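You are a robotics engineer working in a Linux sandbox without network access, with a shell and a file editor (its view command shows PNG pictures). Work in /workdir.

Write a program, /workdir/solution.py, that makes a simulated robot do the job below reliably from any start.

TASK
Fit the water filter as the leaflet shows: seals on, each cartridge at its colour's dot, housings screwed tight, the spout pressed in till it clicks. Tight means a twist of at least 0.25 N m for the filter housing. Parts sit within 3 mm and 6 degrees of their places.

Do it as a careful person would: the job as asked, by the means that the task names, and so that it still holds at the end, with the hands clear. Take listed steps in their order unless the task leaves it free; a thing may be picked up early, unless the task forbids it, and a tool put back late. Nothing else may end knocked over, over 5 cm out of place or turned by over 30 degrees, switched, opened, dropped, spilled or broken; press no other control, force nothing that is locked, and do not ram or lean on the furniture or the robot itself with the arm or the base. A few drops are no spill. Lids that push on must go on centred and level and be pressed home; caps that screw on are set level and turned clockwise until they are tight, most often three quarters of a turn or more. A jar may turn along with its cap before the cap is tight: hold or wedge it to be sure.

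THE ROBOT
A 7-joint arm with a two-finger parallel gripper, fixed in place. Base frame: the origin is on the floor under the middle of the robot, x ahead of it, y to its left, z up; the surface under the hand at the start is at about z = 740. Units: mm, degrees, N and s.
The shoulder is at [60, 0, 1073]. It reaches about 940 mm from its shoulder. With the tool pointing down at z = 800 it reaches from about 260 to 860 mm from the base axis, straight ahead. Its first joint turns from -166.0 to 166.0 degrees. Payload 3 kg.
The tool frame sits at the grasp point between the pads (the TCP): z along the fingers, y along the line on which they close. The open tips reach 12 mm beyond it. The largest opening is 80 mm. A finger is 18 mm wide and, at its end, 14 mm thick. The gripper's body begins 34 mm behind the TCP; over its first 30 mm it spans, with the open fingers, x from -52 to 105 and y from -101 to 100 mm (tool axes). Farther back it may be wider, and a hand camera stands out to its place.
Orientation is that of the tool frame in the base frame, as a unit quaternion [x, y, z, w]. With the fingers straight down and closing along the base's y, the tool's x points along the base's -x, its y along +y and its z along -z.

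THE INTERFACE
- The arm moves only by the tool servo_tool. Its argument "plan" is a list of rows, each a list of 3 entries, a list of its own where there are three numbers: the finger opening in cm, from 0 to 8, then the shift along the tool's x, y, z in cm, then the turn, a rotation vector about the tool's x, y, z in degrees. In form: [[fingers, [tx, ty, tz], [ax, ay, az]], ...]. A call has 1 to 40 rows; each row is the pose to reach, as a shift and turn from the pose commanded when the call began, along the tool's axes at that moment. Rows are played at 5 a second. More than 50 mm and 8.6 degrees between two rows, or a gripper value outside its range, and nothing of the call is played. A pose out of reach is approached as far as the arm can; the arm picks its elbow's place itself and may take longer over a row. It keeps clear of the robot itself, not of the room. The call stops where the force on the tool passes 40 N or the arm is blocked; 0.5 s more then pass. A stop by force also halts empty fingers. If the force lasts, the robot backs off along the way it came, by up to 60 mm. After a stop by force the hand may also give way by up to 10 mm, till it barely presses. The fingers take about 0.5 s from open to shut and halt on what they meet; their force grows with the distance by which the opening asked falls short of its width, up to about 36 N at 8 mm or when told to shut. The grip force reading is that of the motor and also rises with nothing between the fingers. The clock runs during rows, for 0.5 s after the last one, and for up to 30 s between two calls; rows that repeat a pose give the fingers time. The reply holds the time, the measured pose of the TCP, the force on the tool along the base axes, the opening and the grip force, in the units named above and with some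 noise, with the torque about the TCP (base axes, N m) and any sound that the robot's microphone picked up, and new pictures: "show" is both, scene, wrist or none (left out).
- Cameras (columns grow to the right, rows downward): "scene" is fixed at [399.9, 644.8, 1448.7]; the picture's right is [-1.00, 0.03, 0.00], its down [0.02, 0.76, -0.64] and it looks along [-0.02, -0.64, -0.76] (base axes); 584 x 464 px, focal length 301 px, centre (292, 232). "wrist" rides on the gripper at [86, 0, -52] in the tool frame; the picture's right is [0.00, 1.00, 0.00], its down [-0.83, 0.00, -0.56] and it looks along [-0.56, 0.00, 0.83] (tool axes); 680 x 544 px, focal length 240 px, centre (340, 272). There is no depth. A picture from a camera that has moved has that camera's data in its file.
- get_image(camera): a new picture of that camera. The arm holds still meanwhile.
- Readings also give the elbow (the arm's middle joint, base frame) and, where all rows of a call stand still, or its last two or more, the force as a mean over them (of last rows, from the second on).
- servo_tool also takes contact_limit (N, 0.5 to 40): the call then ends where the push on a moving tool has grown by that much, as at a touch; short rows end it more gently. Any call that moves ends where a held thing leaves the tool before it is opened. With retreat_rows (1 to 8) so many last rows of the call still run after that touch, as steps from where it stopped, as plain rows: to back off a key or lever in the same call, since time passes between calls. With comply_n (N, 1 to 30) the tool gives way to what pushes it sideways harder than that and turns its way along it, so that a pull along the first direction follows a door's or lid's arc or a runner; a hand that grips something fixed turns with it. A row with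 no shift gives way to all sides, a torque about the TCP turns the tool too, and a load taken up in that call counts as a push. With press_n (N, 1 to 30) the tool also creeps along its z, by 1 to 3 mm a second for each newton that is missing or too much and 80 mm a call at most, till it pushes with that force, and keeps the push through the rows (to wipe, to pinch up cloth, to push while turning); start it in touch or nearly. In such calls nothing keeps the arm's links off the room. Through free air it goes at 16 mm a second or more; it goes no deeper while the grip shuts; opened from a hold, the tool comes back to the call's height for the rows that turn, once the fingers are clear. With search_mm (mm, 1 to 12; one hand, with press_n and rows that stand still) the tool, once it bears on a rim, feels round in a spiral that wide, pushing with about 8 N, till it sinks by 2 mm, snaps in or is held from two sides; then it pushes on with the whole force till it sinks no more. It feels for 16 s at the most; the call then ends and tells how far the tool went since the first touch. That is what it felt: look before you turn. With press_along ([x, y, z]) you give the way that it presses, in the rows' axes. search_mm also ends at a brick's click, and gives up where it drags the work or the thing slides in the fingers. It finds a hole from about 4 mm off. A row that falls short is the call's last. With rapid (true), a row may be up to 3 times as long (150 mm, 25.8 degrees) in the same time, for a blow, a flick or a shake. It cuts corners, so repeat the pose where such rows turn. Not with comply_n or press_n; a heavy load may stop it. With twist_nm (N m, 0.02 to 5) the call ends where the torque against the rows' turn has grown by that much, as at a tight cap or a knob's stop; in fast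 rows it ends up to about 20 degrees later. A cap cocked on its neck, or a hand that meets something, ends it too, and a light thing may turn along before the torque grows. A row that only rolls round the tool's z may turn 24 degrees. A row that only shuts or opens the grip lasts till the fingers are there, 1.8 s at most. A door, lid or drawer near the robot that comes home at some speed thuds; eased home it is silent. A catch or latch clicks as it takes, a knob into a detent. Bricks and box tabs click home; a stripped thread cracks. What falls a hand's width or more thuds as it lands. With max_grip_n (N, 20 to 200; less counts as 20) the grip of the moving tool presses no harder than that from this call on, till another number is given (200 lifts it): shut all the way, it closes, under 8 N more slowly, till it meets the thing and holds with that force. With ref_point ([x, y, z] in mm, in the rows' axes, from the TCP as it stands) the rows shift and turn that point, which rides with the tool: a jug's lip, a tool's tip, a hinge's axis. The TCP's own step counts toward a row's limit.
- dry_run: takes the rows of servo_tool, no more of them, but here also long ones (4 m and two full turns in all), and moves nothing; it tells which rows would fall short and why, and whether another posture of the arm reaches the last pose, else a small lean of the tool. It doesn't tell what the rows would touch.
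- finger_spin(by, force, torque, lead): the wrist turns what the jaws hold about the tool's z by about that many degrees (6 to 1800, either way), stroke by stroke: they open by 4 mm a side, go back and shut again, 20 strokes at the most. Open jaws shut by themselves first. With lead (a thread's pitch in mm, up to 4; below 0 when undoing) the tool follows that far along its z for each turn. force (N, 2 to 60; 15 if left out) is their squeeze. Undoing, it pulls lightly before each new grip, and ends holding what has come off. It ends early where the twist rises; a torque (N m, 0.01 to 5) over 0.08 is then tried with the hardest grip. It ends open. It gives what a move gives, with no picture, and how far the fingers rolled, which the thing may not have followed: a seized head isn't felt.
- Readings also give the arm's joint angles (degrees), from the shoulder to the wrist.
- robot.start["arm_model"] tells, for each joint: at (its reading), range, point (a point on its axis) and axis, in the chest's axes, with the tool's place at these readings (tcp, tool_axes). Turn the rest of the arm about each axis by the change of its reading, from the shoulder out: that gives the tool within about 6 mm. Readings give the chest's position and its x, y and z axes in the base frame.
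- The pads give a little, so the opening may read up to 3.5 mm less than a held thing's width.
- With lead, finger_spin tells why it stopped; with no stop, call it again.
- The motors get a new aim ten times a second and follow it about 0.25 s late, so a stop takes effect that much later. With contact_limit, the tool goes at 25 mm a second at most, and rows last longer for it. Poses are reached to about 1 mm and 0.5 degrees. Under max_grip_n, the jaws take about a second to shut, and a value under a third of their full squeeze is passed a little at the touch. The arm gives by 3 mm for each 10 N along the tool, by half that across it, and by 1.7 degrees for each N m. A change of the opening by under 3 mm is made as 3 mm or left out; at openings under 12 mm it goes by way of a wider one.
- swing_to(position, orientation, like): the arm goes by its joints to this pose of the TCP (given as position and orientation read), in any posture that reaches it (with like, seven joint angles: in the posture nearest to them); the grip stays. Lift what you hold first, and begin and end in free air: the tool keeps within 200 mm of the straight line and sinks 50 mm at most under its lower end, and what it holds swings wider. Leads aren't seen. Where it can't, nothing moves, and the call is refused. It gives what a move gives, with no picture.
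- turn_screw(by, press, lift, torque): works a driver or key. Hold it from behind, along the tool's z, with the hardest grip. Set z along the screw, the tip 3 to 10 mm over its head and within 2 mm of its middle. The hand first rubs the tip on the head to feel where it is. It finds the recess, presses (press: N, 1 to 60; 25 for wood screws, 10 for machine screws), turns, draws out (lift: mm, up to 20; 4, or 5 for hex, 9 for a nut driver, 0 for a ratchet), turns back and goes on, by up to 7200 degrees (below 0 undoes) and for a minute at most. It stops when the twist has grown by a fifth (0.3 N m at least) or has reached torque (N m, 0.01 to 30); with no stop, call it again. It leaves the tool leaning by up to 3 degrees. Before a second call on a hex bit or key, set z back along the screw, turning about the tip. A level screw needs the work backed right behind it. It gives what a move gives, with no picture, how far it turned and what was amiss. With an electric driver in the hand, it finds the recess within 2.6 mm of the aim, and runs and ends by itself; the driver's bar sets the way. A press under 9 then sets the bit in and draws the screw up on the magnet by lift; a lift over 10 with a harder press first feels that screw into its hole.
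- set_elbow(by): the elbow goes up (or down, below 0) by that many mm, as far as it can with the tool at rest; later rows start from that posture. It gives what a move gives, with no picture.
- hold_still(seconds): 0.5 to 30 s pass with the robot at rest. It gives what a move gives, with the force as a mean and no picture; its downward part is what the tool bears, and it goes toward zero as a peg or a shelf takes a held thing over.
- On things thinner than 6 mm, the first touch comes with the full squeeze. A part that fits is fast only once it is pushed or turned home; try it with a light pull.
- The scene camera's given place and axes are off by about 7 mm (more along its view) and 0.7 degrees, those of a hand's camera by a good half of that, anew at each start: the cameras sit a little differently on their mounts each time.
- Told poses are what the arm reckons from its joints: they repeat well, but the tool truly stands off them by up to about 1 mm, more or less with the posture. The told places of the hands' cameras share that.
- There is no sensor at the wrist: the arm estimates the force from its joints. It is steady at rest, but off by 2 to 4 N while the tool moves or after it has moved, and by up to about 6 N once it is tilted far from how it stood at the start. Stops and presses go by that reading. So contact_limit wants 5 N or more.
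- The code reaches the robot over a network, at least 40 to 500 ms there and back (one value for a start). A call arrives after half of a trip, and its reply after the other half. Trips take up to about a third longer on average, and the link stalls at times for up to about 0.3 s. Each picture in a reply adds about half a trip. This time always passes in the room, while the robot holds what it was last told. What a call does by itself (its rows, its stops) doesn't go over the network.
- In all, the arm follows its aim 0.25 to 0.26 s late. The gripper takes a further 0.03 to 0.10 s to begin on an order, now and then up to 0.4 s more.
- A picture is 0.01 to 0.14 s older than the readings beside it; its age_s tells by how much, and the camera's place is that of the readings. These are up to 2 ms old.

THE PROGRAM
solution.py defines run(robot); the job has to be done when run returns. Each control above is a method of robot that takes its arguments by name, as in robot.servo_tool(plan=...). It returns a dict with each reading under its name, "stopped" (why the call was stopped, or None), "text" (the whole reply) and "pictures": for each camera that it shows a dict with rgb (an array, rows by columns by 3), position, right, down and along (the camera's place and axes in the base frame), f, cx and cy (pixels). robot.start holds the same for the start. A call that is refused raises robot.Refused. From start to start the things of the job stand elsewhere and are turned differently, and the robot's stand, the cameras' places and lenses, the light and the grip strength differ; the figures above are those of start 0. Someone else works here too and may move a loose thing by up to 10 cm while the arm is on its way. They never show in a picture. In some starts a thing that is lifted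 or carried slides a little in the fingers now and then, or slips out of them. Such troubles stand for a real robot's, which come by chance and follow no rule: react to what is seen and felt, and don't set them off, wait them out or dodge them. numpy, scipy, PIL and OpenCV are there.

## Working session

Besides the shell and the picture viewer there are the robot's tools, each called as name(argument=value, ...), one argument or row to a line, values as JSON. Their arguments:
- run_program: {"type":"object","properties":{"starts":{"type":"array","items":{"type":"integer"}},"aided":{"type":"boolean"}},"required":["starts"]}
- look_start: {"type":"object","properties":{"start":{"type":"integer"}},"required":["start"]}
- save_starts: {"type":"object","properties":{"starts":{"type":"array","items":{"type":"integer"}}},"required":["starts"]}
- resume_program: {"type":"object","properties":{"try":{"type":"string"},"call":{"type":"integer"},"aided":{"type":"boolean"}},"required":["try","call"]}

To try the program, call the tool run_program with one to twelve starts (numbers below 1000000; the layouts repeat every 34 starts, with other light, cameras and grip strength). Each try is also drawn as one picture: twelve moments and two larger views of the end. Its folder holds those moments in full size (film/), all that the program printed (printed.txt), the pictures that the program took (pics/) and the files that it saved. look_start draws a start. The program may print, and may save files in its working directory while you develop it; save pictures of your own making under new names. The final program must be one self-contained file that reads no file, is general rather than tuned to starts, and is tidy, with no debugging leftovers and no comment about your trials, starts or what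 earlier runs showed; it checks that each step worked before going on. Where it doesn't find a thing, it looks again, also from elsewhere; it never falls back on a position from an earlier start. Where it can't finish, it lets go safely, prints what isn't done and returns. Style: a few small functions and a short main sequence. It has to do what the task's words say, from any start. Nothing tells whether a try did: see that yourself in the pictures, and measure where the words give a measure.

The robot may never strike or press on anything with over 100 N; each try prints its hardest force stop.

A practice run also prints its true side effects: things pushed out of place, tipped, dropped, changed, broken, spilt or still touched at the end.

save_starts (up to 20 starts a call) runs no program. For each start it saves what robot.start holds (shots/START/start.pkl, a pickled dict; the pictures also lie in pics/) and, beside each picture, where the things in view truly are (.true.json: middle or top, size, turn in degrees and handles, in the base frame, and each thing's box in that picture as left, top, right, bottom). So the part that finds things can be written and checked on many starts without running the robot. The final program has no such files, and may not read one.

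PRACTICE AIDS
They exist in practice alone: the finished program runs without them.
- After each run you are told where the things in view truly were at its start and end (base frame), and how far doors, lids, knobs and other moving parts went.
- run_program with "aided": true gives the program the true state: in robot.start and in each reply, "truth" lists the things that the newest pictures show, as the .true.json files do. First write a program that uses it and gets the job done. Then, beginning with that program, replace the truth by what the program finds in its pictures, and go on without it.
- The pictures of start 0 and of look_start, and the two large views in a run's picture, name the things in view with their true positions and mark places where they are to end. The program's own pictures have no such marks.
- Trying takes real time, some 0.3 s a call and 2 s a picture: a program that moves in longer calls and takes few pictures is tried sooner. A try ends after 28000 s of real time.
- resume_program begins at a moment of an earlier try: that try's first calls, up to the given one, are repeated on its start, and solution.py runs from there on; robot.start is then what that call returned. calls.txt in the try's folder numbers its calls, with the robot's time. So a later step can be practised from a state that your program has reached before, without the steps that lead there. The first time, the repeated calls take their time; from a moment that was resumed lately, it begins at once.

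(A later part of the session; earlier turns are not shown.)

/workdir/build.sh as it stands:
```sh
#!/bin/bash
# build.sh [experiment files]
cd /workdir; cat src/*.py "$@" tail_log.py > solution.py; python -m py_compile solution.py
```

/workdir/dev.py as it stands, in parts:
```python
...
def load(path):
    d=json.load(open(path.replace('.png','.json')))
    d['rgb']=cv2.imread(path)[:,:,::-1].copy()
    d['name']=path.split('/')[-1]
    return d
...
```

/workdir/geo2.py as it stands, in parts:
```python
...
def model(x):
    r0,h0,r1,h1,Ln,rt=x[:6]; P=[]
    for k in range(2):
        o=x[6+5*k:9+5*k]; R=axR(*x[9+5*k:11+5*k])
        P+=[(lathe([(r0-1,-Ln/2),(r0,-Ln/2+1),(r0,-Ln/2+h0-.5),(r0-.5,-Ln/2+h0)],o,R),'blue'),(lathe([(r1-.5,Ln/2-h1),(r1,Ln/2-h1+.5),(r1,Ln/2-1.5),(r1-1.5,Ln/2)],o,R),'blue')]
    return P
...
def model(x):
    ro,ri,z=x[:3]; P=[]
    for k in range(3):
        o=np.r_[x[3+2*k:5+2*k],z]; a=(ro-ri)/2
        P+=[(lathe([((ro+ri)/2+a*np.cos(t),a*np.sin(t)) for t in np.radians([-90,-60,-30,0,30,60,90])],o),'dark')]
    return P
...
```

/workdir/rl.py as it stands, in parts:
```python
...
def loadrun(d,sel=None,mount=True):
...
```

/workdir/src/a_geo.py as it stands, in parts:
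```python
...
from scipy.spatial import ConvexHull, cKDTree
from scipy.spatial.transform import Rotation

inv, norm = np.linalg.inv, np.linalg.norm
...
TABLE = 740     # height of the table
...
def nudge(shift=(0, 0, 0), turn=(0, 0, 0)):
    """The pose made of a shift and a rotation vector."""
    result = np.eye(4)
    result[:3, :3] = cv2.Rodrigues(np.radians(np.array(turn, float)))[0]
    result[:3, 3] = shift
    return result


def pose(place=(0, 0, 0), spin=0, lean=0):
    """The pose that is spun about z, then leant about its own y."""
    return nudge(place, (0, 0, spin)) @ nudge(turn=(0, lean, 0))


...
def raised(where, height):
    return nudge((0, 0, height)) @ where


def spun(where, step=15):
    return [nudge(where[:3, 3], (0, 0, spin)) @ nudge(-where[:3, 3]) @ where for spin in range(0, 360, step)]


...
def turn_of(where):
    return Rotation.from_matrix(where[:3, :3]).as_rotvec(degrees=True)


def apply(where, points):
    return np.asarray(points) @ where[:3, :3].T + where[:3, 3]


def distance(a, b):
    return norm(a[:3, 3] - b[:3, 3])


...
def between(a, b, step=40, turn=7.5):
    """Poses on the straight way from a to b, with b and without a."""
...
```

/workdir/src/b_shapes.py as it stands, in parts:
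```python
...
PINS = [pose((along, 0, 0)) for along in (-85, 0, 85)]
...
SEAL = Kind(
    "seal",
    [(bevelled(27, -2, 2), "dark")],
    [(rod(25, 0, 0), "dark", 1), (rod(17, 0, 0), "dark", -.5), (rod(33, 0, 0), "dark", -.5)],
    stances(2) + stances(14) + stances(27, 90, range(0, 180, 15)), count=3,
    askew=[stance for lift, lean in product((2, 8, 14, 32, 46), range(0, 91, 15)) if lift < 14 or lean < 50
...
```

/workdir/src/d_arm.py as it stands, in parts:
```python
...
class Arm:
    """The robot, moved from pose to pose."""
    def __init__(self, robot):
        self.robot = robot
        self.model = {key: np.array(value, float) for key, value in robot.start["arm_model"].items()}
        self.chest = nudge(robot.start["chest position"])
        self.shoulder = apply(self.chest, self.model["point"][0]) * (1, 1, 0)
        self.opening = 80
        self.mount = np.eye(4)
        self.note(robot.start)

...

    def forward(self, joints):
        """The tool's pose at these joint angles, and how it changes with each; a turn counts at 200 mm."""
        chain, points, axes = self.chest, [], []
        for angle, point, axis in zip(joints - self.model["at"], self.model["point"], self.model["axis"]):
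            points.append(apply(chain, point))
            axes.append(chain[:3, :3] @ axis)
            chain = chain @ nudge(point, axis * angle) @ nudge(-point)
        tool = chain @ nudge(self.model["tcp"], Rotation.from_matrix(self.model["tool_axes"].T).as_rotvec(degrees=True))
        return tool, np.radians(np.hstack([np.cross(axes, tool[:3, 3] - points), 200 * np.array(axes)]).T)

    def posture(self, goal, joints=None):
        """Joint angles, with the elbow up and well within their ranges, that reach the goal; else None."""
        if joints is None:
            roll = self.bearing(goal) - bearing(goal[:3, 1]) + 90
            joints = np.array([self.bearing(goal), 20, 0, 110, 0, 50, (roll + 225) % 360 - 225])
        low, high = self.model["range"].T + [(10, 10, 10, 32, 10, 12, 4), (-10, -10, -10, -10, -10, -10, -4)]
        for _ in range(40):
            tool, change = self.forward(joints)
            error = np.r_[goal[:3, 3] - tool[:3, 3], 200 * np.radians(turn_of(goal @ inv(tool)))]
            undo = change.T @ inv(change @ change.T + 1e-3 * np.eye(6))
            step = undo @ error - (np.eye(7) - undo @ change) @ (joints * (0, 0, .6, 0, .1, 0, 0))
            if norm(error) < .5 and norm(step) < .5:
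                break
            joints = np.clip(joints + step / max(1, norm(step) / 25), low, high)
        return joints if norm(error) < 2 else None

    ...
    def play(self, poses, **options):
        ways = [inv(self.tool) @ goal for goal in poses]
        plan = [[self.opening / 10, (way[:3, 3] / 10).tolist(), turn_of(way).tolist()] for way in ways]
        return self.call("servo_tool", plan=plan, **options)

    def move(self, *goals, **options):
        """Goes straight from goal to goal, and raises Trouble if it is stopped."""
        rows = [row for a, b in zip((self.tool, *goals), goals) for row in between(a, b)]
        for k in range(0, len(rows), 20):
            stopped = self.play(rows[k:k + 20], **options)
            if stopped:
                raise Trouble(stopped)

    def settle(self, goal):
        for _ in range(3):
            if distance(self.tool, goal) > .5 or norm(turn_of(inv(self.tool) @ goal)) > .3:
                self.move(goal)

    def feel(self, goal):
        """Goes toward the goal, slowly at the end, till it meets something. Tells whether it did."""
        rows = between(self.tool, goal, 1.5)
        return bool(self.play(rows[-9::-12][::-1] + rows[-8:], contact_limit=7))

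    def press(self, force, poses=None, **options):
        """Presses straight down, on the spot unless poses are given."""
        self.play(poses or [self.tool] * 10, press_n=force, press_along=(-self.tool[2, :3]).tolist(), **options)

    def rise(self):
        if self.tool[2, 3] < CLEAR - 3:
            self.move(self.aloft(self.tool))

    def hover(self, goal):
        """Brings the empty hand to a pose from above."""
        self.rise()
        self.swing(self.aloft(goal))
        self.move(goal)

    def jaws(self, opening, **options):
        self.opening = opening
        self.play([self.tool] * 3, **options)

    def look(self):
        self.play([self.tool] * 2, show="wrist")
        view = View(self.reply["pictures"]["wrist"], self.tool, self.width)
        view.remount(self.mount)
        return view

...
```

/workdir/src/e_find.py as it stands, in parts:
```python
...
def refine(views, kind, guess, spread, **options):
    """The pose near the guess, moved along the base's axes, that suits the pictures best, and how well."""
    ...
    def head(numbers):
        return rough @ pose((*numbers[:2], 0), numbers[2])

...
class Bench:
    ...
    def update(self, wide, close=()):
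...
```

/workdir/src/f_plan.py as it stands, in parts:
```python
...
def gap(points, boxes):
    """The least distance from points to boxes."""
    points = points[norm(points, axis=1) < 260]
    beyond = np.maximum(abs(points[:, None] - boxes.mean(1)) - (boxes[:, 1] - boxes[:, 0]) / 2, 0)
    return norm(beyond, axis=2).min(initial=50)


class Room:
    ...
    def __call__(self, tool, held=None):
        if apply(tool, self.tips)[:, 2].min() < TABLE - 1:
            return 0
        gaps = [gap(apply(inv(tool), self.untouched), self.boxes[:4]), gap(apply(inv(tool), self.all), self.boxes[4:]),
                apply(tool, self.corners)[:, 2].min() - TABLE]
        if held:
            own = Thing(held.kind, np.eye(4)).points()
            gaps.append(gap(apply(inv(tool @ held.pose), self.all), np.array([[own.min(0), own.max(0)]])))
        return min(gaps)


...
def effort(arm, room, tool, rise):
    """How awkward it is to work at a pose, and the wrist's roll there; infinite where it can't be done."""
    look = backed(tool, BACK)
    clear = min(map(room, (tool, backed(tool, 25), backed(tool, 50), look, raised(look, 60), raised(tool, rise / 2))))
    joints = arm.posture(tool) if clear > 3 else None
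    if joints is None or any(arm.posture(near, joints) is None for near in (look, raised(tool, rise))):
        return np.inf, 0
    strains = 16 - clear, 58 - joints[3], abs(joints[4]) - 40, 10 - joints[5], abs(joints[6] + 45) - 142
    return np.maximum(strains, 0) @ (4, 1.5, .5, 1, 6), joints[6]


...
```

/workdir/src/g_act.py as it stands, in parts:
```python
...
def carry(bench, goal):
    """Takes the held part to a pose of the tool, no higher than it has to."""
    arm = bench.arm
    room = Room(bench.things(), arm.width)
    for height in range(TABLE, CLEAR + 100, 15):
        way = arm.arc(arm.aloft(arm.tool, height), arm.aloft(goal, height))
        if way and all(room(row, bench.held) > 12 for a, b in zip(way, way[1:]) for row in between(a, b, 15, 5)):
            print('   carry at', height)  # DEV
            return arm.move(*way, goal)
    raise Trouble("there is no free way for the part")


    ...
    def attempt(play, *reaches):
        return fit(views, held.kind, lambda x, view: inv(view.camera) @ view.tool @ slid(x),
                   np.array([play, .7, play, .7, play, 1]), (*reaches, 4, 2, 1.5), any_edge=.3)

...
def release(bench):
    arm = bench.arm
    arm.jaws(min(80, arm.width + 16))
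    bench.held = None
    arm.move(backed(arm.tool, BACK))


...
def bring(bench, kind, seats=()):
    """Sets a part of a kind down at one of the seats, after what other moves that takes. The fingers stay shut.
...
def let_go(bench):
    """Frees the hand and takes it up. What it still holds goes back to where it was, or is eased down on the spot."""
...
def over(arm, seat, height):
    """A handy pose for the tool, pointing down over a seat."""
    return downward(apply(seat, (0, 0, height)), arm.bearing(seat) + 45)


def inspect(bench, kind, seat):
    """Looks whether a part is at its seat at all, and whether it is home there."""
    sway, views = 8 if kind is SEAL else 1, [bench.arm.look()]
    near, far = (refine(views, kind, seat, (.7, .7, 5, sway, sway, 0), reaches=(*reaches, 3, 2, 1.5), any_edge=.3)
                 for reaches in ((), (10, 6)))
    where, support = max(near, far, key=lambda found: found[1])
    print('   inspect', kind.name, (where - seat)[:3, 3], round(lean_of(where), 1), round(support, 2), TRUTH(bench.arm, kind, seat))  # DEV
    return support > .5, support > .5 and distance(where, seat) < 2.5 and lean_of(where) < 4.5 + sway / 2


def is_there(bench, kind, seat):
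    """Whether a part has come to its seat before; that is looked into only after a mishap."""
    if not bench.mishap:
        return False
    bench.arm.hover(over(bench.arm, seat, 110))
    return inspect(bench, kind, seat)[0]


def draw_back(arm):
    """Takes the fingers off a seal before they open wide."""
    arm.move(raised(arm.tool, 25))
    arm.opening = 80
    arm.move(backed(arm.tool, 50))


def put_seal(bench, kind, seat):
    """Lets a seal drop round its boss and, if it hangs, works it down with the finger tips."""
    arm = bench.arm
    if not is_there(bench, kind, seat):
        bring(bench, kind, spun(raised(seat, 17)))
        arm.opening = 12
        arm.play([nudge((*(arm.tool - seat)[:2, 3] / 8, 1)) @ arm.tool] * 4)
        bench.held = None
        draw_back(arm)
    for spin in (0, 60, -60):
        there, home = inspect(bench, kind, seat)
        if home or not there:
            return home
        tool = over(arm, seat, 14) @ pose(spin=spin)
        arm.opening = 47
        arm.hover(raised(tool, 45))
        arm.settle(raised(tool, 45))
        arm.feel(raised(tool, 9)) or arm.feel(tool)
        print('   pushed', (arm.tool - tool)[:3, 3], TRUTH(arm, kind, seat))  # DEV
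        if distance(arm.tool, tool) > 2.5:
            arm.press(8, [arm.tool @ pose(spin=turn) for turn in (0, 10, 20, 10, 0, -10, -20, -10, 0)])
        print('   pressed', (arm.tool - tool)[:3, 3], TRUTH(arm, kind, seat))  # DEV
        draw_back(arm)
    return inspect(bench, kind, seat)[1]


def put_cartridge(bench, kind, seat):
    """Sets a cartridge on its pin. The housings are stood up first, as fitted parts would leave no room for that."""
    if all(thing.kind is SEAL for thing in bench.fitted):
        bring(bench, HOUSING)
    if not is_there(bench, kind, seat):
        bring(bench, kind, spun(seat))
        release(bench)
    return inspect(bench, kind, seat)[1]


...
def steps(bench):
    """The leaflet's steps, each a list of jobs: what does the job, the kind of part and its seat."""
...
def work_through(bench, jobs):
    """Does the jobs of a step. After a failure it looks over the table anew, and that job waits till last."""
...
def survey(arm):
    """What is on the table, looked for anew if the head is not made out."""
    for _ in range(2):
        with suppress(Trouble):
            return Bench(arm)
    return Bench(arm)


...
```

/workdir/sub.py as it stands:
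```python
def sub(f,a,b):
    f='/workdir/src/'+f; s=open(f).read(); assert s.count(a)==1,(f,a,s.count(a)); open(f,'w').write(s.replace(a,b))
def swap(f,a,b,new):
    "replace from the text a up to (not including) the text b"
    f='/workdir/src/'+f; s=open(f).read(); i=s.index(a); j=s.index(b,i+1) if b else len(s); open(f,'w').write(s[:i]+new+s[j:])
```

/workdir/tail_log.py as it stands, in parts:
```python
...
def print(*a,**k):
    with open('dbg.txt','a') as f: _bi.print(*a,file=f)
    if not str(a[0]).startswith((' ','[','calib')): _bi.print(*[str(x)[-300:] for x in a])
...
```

```bash
cd /workdir && cat sub.py && cat > e1.py <<'E'
from sub import *
swap('d_arm.py','    def forward(self, joints):','    def posture(self','''    def links(self, joints):
        """How each link is moved from its place in the model at these joint angles."""
        links = [self.chest]
        for angle, point, axis in zip(joints - self.model["at"], self.model["point"], self.model["axis"]):
            links.append(links[-1] @ nudge(point, axis * angle) @ nudge(-point))
        return links

    def forward(self, joints):
        """The tool's pose at these joint angles, and how it changes with each; a turn counts at 200 mm."""
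        links = self.links(joints)
        points = np.array([apply(link, point) for link, point in zip(links, self.model["point"])])
        axes = np.array([link[:3, :3] @ axis for link, axis in zip(links, self.model["axis"])])
        tool = links[-1] @ self.hand
        return tool, np.radians(np.hstack([np.cross(axes, tool[:3, 3] - points), 200 * axes]).T)

    def forearm(self, joints):
        """Points that lie 55 mm within the forearm and its bulge beside the wrist."""
        along, across = self.model["axis"][4:6]
        points = [self.model["point"][5] + aside * across - back * along for aside in (0, 48, 95) for back in (0, 50, 100, 150)]
        return apply(self.links(joints)[5], points)

''')
sub('d_arm.py','''        self.shoulder =''','''        self.hand = nudge(self.model["tcp"], turn_of(self.model["tool_axes"].T))
        self.shoulder =''')
swap('d_arm.py','    def feel(self, goal):','    def press(self','''    def feel(self, goal):
        """Goes toward the goal, slowly at the end, till it meets something. Tells whether it did.

        The joints' friction may read as a touch as the arm sets off, so an early touch is tried again.
        """
        start = self.tool
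        for limit in (7, 11):
            rows = between(self.tool, goal, 1.5)
            met = self.play(rows[-9::-12][::-1] + rows[-8:], contact_limit=limit)
            if not met or distance(self.tool, start) > min(10, distance(start, goal) / 3):
                break
        return bool(met)

''')
sub('f_plan.py','''            gaps.append(gap(apply(inv(tool @ held.pose), self.all), np.array([[own.min(0), own.max(0)]])))
        return min(gaps)
''','''            gaps += [gap(apply(inv(tool @ held.pose), self.all), np.array([[own.min(0), own.max(0)]])),
                     apply(tool @ held.pose, own)[:, 2].min() - TABLE]
        return min(gaps)

    def admits(self, arm, joints):
        """Whether the arm can take a posture, with its forearm clear."""
        return joints is not None and cdist(arm.forearm(joints), self.all).min() > 60
''')
sub('a_geo.py','from scipy.spatial.transform','from scipy.spatial.distance import cdist\nfrom scipy.spatial.transform')
sub('f_plan.py','''    if joints is None or any(arm.posture(near, joints) is None for near in (look, raised(tool, rise))):
''','''    if joints is None or not all(room.admits(arm, arm.posture(near, joints)) for near in (tool, look, raised(tool, rise))):
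''')
sub('g_act.py','''        if way and all(room(row, bench.held) > 12 for a, b in zip(way, way[1:]) for row in between(a, b, 15, 5)):
''','''        if (way and all(room(row, bench.held) > 12 for a, b in zip(way, way[1:]) for row in between(a, b, 15, 5))
                and all(room.admits(arm, joints) for joints in map(arm.posture, way) if joints is not None)):
''')
sub('g_act.py','arm.jaws(min(80, arm.width + 16))','arm.jaws(min(80, max(arm.width, 10) + 16))')
swap('g_act.py','    sway, views = 8 if','    print(\'   inspect\'','''    def attempt(start, play, *reaches):
        return refine(views, kind, start, (play, play, 5, sway, sway, 0), reaches=(*reaches, 3, 2, 1.5), any_edge=.3)

    views, sway = [bench.arm.look()], 8 if kind is SEAL else 1
    hung = [seat @ pose(spin=side) @ pose((4, 0, 10), 0, 22) for side in range(0, 360, 45) if kind is SEAL]
    near = attempt(seat, .7)
    far = max([attempt(seat, .7, 10, 6)] + [attempt(start, 2, 6) for start in hung], key=lambda found: found[1])
    where, support = far if far[1] > near[1] + .1 or near[1] <= .5 else near
''')
swap('g_act.py','def put_seal(','def put_cartridge','''def work_down(arm, tool):
    """Centres a seal that hangs on its boss between the fingers, then pushes it down with their tips."""
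    arm.opening = 68
    arm.hover(raised(tool, 45))
    arm.settle(raised(tool, 45))
    arm.feel(raised(tool, -2))
    for opening in (55, 62):
        arm.jaws(opening)
    arm.move(raised(tool, 30))
    arm.jaws(47)
    if not arm.feel(raised(tool, 9)):
        arm.feel(tool)
    print('   pushed', (arm.tool - tool)[:3, 3])  # DEV
    if distance(arm.tool, tool) > 2.5:
        arm.press(8, [arm.tool @ pose(spin=turn) for turn in (0, 10, 20, 10, 0, -10, -20, -10, 0)])
    draw_back(arm)


def put_seal(bench, kind, seat):
    """Lets a seal drop round its boss, and works it down if it hangs."""
    arm = bench.arm
    if not is_there(bench, kind, seat):
        bring(bench, kind, spun(raised(seat, 17)))
        arm.opening = 12
        arm.play([nudge((*(arm.tool - seat)[:2, 3] / 8, 1)) @ arm.tool] * 4)
        bench.held = None
        draw_back(arm)
    for spin in (0, 60, -60):
        there, home = inspect(bench, kind, seat)
        if home or not there:
            return home
        work_down(arm, over(arm, seat, 14) @ pose(spin=spin))
    return inspect(bench, kind, seat)[1]


''')
E
python e1.py && cat > t83.py <<'E'
from rl import *
import re
# all inspections of seals in a set of runs, with the new code
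for d in sys.argv[1:]:
    L=pickle.load(open(d+'/log.pkl','rb')); H=L['state']['head']; seats=[raised(H@p,32) for p in PINS]
    ns=[n for n,e in enumerate(L['log'],1) if 'wrist' in e['pictures'] and e['width']>75 and e['position'][2]<900 and min(norm(np.array(e['position'])[:2]-s[:2,3]) for s in seats)<50 and n<340]
    L,V=loadrun(d,lambda k,n,N:n in ns)
    for v in V:
        class A: reply={'truth':v.truth}; look=staticmethod(lambda: v)
        class B: arm=A
        s=min(seats,key=lambda s:distance(s,v.tool))
        if any('cartr' in t['name'] and norm(np.array(t['centre'])[:2]-s[:2,3])<10 for t in v.truth): continue
        t0=time.time(); print(v.n,end=''); r=inspect(B,SEAL,s)
E
python t83.py runs/031_start135 runs/031_start127 runs/031_start126
```

```text
def sub(f,a,b):
    f='/workdir/src/'+f; s=open(f).read(); assert s.count(a)==1,(f,a,s.count(a)); open(f,'w').write(s.replace(a,b))
def swap(f,a,b,new):
    "replace from the text a up to (not including) the text b"
    f='/workdir/src/'+f; s=open(f).read(); i=s.index(a); j=s.index(b,i+1) if b else len(s); open(f,'w').write(s[:i]+new+s[j:])
12   inspect seal [-2.29  5.84  5.64] 19.2 0.42 T[103.5 -51.6 -18. ] tilt 0/0
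51   inspect seal [0.24 0.7  0.49] 3.5 0.84 T[0.4 1.4 0. ] tilt 0/0
70   inspect seal [-0.39  0.53  0.32] 3.5 0.75 T[-0.5  0.4  0. ] tilt 0/0
126   inspect seal [ 5.4  -1.94  6.13] 20.8 0.45 T[ 73.5   7.4 -23. ] tilt 14/0
206   inspect seal [-3.05  4.59 10.77] 23.8 1.0 T[-2.5  4.4 11. ] tilt 24/0
207   inspect seal [-3.04  4.61 10.76] 23.8 1.0 T[-2.5  4.4 11. ] tilt 24/0
248   inspect seal [-2.87  4.48 10.78] 23.7 0.99 T[-2.5  4.4 11. ] tilt 24/0
249   inspect seal [-2.89  4.48 10.76] 23.8 1.0 T[-2.5  4.4 11. ] tilt 24/0
290   inspect seal [-3.    4.43 11.03] 23.8 1.0 T[-2.5  4.4 11. ] tilt 24/0
291   inspect seal [-2.88  4.37 11.01] 23.9 1.0 T[-2.5  4.4 11. ] tilt 24/0
332   inspect seal [-3.01  4.32 11.1 ] 24.0 0.99 T[-2.5  4.4 11. ] tilt 24/0
333   inspect seal [-2.93  4.36 10.96] 23.8 1.0 T[-2.5  4.4 11. ] tilt 24/0
47   inspect seal [ 0.22  0.65 -1.27] 2.0 0.8 T[ 1.5 -0.1  0. ] tilt 0/0
67   inspect seal [-0.03 -0.16 -1.73] 3.4 0.75 T[ 0.3 -1.1  0. ] tilt 0/0
108   inspect seal [-0.79 -0.78 -1.85] 2.5 0.93 T[ 0.  -2.1  0. ] tilt 0/0
46   inspect seal [ 0.9  -0.85  9.43] 16.7 0.99 T[-0.1 -0.4  8. ] tilt 17/0
55   inspect seal [-0.47 -0.17  1.15] 5.0 0.82 T[-1.1 -0.4  0. ] tilt 0/0
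76   inspect seal [-0.82  0.16  1.13] 3.4 0.88 T[-1.2  0.6  0. ] tilt 0/0
97   inspect seal [-0.75 -0.01  0.78] 3.5 0.9 T[-1.3  0.6  0. ] tilt 0/0
```

```bash
cd /workdir && cat > e2.py <<'E'
from sub import *
swap('g_act.py','    hung = [seat @','    print(\'   inspect\'','''    near, far = attempt(seat, .7), attempt(seat, .7, 10, 6)
    where, support = far if far[1] > near[1] + .1 or near[1] <= .5 else near
    for side in range(0, 360, 45) if kind is SEAL else ():
        hung, better = attempt(seat @ pose(spin=side) @ pose((4, 0, 10), 0, 22), 2, 6)
        if better > max(.7, support + .1):
            where, support = hung, better
''')
E
python e2.py; cat > x_hang.py <<'E'

_lower=lower
import random as _rnd
def lower(bench,goal):
    if bench.held.kind is SEAL and abs(goal[2,3]-TABLE-49)<1 and _N[0]<3:
        _N[0]+=1
        _lower(bench,goal)
        a=_rnd.uniform(0,6.3); r=_rnd.uniform(4,7)
        print('   off-centre by',round(r,1))
        bench.arm.move(raised(nudge((r*np.cos(a),r*np.sin(a),0))@bench.arm.tool,10))
    else: _lower(bench,goal)
_N=[0]
def experiment(robot):
    arm=Arm(robot); bench=survey(arm); _STATE.update(head=bench.head.pose, mount=arm.mount); _rnd.seed(int(abs(bench.head.pose[1,3])*10))
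    try: work_through(bench,steps(bench)[0])
    except Trouble as t: print('NOT DONE',t)
    let_go(bench)
ATTEMPTS=(0,0,8,-8)
E
./build.sh x_hang.py
```

```text
(no output)
```

run_program(
  starts=[0,1,4,6,7,19],
  aided=true,
)

```text
start 0: the program ran to its end; ended at 173 s after 99 calls; force stops 0; side effects: none; picture: runs/032_start0/film.png
truly, at the start (base frame, mm): black seal middle [727.0, 327.0, 754.0], turned -81.0 degrees; white cartridge middle [641.0, 460.0, 775.0], turned 84.0 degrees; black seal middle [739.0, 247.0, 754.0], turned -81.0 degrees; black cartridge middle [596.0, 398.0, 775.0], turned 103.0 degrees; black seal middle [751.0, 168.0, 754.0], turned -81.0 degrees; orange cartridge middle [423.0, 302.0, 775.0], turned -91.0 degrees; filter housing middle [455.0, -57.0, 767.0], turned 119.0 degrees; filter housing middle [633.0, -210.0, 767.0], turned -90.0 degrees; filter housing middle [710.0, -90.0, 767.0], turned -6.0 degrees; spout middle [774.0, 0.0, 818.0], turned 1.0 degrees
truly, at the end (base frame, mm): black seal middle [638.0, 275.0, 772.0], turned -75.0 degrees; white cartridge middle [641.0, 460.0, 775.0], turned 84.0 degrees; black seal middle [637.0, 190.0, 772.0], turned -91.0 degrees; black cartridge middle [596.0, 398.0, 775.0], turned 103.0 degrees; black seal middle [638.0, 105.0, 772.0], turned -72.0 degrees; orange cartridge middle [423.0, 302.0, 775.0], turned -91.0 degrees; filter housing middle [455.0, -57.0, 767.0], turned 119.0 degrees; filter housing middle [633.0, -210.0, 767.0], turned -90.0 degrees; filter housing middle [710.0, -90.0, 767.0], turned -6.0 degrees; spout middle [774.0, 0.0, 818.0], turned 1.0 degrees; seal rest middle [739.0, 247.0, 746.0], turned -81.0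 degrees; spout stand middle [773.0, 29.0, 754.0], turned -89.0 degrees; leaflet middle [927.0, 157.0, 873.0], turned -92.0 degrees

start 1: the program ran to its end; ended at 246 s after 113 calls; force stops 0; side effects: none; picture: runs/032_start1/film.png
truly, at the start (base frame, mm): black seal middle [787.0, 219.0, 754.0], turned -94.0 degrees; white cartridge middle [539.0, 395.0, 775.0], turned -154.0 degrees; black seal middle [781.0, 140.0, 754.0], turned -94.0 degrees; black cartridge middle [722.0, 303.0, 775.0], turned 169.0 degrees; black seal middle [775.0, 60.0, 754.0], turned -94.0 degrees; orange cartridge middle [433.0, 203.0, 775.0], turned -19.0 degrees; filter housing middle [441.0, -174.0, 767.0], turned -173.0 degrees; filter housing middle [532.0, -344.0, 767.0], turned -10.0 degrees; filter housing middle [677.0, -261.0, 767.0], turned -85.0 degrees; spout middle [760.0, -146.0, 818.0], turned 18.0 degrees
truly, at the end (base frame, mm): black seal middle [638.0, 176.0, 772.0], turned -90.0 degrees; white cartridge middle [539.0, 395.0, 775.0], turned -154.0 degrees; black seal middle [638.0, 91.0, 772.0], turned -90.0 degrees; black cartridge middle [722.0, 303.0, 775.0], turned 169.0 degrees; black seal middle [639.0, 5.0, 772.0], turned -90.0 degrees; orange cartridge middle [433.0, 203.0, 775.0], turned -19.0 degrees; filter housing middle [441.0, -174.0, 767.0], turned -173.0 degrees; filter housing middle [532.0, -344.0, 767.0], turned -10.0 degrees; filter housing middle [677.0, -261.0, 767.0], turned -85.0 degrees; spout middle [760.0, -146.0, 818.0], turned 18.0 degrees; spout stand middle [751.0, -118.0, 754.0], turned -72.0 degrees; seal rest middle [780.0, 137.0, 746.0], turned -94.0 degrees; leaflet middle [932.0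, 29.0, 873.0], turned -90.0 degrees

start 4: the program ran to its end; ended at 195 s after 111 calls; force stops 0; side effects: none; picture: runs/032_start4/film.png
truly, at the start (base frame, mm): black seal middle [513.0, -541.0, 754.0], turned -128.0 degrees; white cartridge middle [622.0, -276.0, 775.0], turned 60.0 degrees; black seal middle [464.0, -604.0, 754.0], turned -128.0 degrees; black cartridge middle [583.0, -447.0, 775.0], turned 50.0 degrees; black seal middle [415.0, -668.0, 754.0], turned -128.0 degrees; orange cartridge middle [389.0, -280.0, 775.0], turned 104.0 degrees; filter housing middle [116.0, -595.0, 767.0], turned -50.0 degrees; filter housing middle [118.0, -768.0, 767.0], turned -34.0 degrees; filter housing middle [205.0, -745.0, 790.0], turned -135.0 degrees; spout middle [307.0, -766.0, 818.0], turned -57.0 degrees; seal rest middle [464.0, -604.0, 746.0], turned -128.0 degrees
truly, at the end (base frame, mm): black seal middle [434.0, -469.0, 772.0], turned -135.0 degrees; white cartridge middle [622.0, -276.0, 775.0], turned 60.0 degrees; black seal middle [373.0, -529.0, 772.0], turned -116.0 degrees; black cartridge middle [583.0, -447.0, 775.0], turned 50.0 degrees; black seal middle [313.0, -589.0, 772.0], turned -135.0 degrees; orange cartridge middle [389.0, -280.0, 775.0], turned 104.0 degrees; filter housing middle [116.0, -595.0, 767.0], turned -50.0 degrees; filter housing middle [118.0, -768.0, 767.0], turned -34.0 degrees; filter housing middle [205.0, -745.0, 790.0], turned -135.0 degrees; spout middle [307.0, -766.0, 818.0], turned -57.0 degrees; seal rest middle [463.0, -600.0, 746.0], turned -127.0 degrees; spout stand middle [332.0, -750.0, 754.0], turned -147.0 degrees; leaflet middle [551.0, -758.0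, 873.0], turned -137.0 degrees

start 6: the program ran to its end; ended at 267 s after 136 calls; force stops 2, the hardest at 40 N; side effects: none; picture: runs/032_start6/film.png
truly, at the start (base frame, mm): black seal middle [757.0, 302.0, 754.0], turned -102.0 degrees; white cartridge middle [584.0, 498.0, 775.0], turned -155.0 degrees; black seal middle [740.0, 223.0, 754.0], turned -102.0 degrees; black cartridge middle [650.0, 447.0, 775.0], turned 179.0 degrees; black seal middle [724.0, 145.0, 754.0], turned -102.0 degrees; orange cartridge middle [575.0, 337.0, 775.0], turned 25.0 degrees; filter housing middle [557.0, -144.0, 767.0], turned -14.0 degrees; filter housing middle [676.0, -221.0, 767.0], turned 76.0 degrees; filter housing middle [688.0, -94.0, 790.0], turned -92.0 degrees; spout middle [752.0, -34.0, 818.0], turned 11.0 degrees
truly, at the end (base frame, mm): black seal middle [639.0, 276.0, 772.0], turned -110.0 degrees; white cartridge middle [584.0, 498.0, 775.0], turned -155.0 degrees; black seal middle [638.0, 190.0, 772.0], turned -117.0 degrees; black cartridge middle [650.0, 447.0, 775.0], turned 179.0 degrees; black seal middle [638.0, 106.0, 772.0], turned -95.0 degrees; orange cartridge middle [575.0, 337.0, 775.0], turned 25.0 degrees; filter housing middle [557.0, -144.0, 767.0], turned -14.0 degrees; filter housing middle [676.0, -221.0, 767.0], turned 76.0 degrees; filter housing middle [688.0, -94.0, 790.0], turned -92.0 degrees; spout middle [752.0, -34.0, 818.0], turned 11.0 degrees; spout stand middle [747.0, -5.0, 754.0], turned -79.0 degrees; seal rest middle [740.0, 221.0, 746.0], turned -102.0 degrees; leaflet middle [917.0, 176.0, 873.0], turned -92.0 degrees

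start 7: the program ran to its end; ended at 169 s after 90 calls; force stops 0; side effects: none; picture: runs/032_start7/film.png
truly, at the start (base frame, mm): black seal middle [767.0, 298.0, 754.0], turned -92.0 degrees; white cartridge middle [534.0, 446.0, 775.0], turned 46.0 degrees; black seal middle [764.0, 218.0, 754.0], turned -92.0 degrees; black cartridge middle [723.0, 416.0, 775.0], turned 145.0 degrees; black seal middle [761.0, 138.0, 754.0], turned -92.0 degrees; orange cartridge middle [526.0, 284.0, 775.0], turned -122.0 degrees; filter housing middle [485.0, -67.0, 767.0], turned 179.0 degrees; filter housing middle [614.0, -190.0, 767.0], turned 172.0 degrees; filter housing middle [827.0, -165.0, 767.0], turned -17.0 degrees; spout middle [714.0, -3.0, 818.0], turned -22.0 degrees
truly, at the end (base frame, mm): black seal middle [638.0, 274.0, 772.0], turned -90.0 degrees; white cartridge middle [534.0, 446.0, 775.0], turned 46.0 degrees; black seal middle [638.0, 190.0, 772.0], turned -90.0 degrees; black cartridge middle [723.0, 416.0, 775.0], turned 145.0 degrees; black seal middle [637.0, 105.0, 772.0], turned -90.0 degrees; orange cartridge middle [526.0, 284.0, 775.0], turned -122.0 degrees; filter housing middle [485.0, -67.0, 767.0], turned 179.0 degrees; filter housing middle [614.0, -190.0, 767.0], turned 172.0 degrees; filter housing middle [827.0, -165.0, 767.0], turned -17.0 degrees; spout middle [714.0, -3.0, 818.0], turned -22.0 degrees; spout stand middle [725.0, 25.0, 754.0], turned -112.0 degrees; seal rest middle [764.0, 216.0, 746.0], turned -92.0 degrees; leaflet middle [919.0, 126.0, 873.0], turned -93.0 degrees

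start 19: the program ran to its end; ended at 174 s after 93 calls; force stops 0; side effects: none; picture: runs/032_start19/film.png
truly, at the start (base frame, mm): black seal middle [757.0, 312.0, 754.0], turned -92.0 degrees; white cartridge middle [547.0, 458.0, 775.0], turned 166.0 degrees; black seal middle [755.0, 232.0, 754.0], turned -92.0 degrees; black cartridge middle [631.0, 475.0, 775.0], turned -17.0 degrees; black seal middle [752.0, 152.0, 754.0], turned -92.0 degrees; orange cartridge middle [547.0, 264.0, 775.0], turned 54.0 degrees; filter housing middle [558.0, -80.0, 767.0], turned -139.0 degrees; filter housing middle [723.0, -199.0, 767.0], turned -166.0 degrees; filter housing middle [736.0, -109.0, 790.0], turned -92.0 degrees; spout middle [727.0, -2.0, 818.0], turned -18.0 degrees
truly, at the end (base frame, mm): black seal middle [638.0, 276.0, 772.0], turned -90.0 degrees; white cartridge middle [547.0, 458.0, 775.0], turned 166.0 degrees; black seal middle [637.0, 190.0, 772.0], turned -89.0 degrees; black cartridge middle [631.0, 475.0, 775.0], turned -17.0 degrees; black seal middle [638.0, 105.0, 772.0], turned -89.0 degrees; orange cartridge middle [547.0, 264.0, 775.0], turned 54.0 degrees; filter housing middle [558.0, -80.0, 767.0], turned -139.0 degrees; filter housing middle [723.0, -199.0, 767.0], turned -166.0 degrees; filter housing middle [736.0, -109.0, 790.0], turned -92.0 degrees; spout middle [727.0, -2.0, 818.0], turned -18.0 degrees; spout stand middle [736.0, 26.0, 754.0], turned -108.0 degrees; seal rest middle [755.0, 232.0, 746.0], turned -92.0 degrees; leaflet middle [922.0, 162.0, 873.0], turned -91.0 degrees
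```

```bash
cd /workdir && for s in 0 1 4 6 7 19; do echo == $s; grep "off-c\|inspect\|pushed\|passed its" runs/032_start$s/dbg.txt | cut -c1-120; done
```

```text
== 0
   off-centre by 4.5
   inspect seal [-0.34 -0.44  0.33] 4.4 0.82 T[ 0.5 -0.3  0. ] tilt 0/0
   off-centre by 6.6
   inspect seal [-0.31 -0.51  0.8 ] 1.3 0.88 T[-0.6 -0.3  0. ] tilt 0/0
   off-centre by 5.4
   inspect seal [-0.21 -0.06  0.59] 3.2 0.88 T[ 0.3 -0.3  0. ] tilt 0/0
== 1
   off-centre by 6.4
   inspect seal [ 0.49  0.16 -0.39] 3.5 0.82 T[ 0.6 -0.6  0. ] tilt 0/0
   off-centre by 6.5
   inspect seal [-4.61  4.05  9.43] 24.8 1.0 T[-4.6  2.4 11. ] tilt 25/0
   pushed [-0.29  0.14  0.5 ]
   inspect seal [ 0.29  0.4  -0.31] 1.2 0.71 T[ 0.4 -0.6  0. ] tilt 0/0
   off-centre by 5.3
   inspect seal [ 0.89 -0.37  0.35] 3.0 0.78 T[ 1.2 -1.6  0. ] tilt 0/0
== 4
   off-centre by 4.6
   inspect seal [ 0.27 -0.5   0.68] 1.4 0.86 T[ 0.7 -0.7  0. ] tilt 0/0
   off-centre by 6.2
   inspect seal [0.06 0.21 8.46] 15.6 0.97 T[0.8 0.5 8. ] tilt 17/0
   pushed [ 0.18 -0.25 16.5 ]
   inspect seal [-0.19 -0.45  0.46] 2.6 0.78 T[-0.2 -0.5  0. ] tilt 0/0
   off-centre by 4.8
   inspect seal [0.67 0.1  0.05] 5.0 0.89 T[-0.1 -0.4  0. ] tilt 0/0
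== 6
   #51 servo_tool [619.4 259.4 798.8] 5.4 stopped in row 11: the force on the tool passed its limit at 40 N (the reading
   off-centre by 4.3
   inspect seal [ 0.54  0.75 -0.51] 0.1 0.83 T[0.9 0.8 0. ] tilt 0/0
   off-centre by 5.9
   inspect seal [-1.27  0.48  7.94] 18.5 0.99 T[-1.2  0.8  9. ] tilt 20/0
   pushed [ 1.03 -0.46 15.2 ]
   inspect seal [-0.37  0.31 -0.06] 2.9 0.72 T[-0.2 -0.2  0. ] tilt 0/0
   off-centre by 6.1
   inspect seal [-0.99  0.3   8.36] 17.4 0.9 T[-1.2 -0.2  9. ] tilt 19/0
   pushed [ 1.57 -0.66 15.1 ]
   #131 servo_tool [640.2 104.4 787.1] 47.2 stopped in row 9: the force on the tool passed its limit at 40 N (the readin
   inspect seal [0.27 0.64 0.13] 1.7 0.73 T[-0.2  0.8  0. ] tilt 0/0
== 7
   off-centre by 6.0
   inspect seal [ 0.04 -1.06  0.37] 2.7 0.85 T[-0.5 -1.9  0. ] tilt 0/0
   off-centre by 4.9
   inspect seal [0.22 0.17 0.47] 2.8 0.86 T[-0.6 -0.9  0. ] tilt 0/0
   off-centre by 5.8
   inspect seal [-1.05 -0.23 -0.27] 2.5 0.82 T[-1.7 -0.9  0. ] tilt 0/0
== 19
   off-centre by 4.7
   inspect seal [-0.09  0.58  0.89] 0.2 0.84 T[1.3 1.1 0. ] tilt 0/0
   off-centre by 5.5
   inspect seal [-0.45 -0.42  0.07] 1.9 0.85 T[0.2 0.1 0. ] tilt 0/0
   off-centre by 5.4
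   inspect seal [0.45 0.17 0.62] 2.5 0.88 T[1.1 0.1 0. ] tilt 0/0
```

```bash
cd /workdir && ./build.sh && (export OMP_NUM_THREADS=1 OPENBLAS_NUM_THREADS=1; nohup python plan.py 0123 > plan14.txt 2>&1 &)
```

```text
(no output)
```

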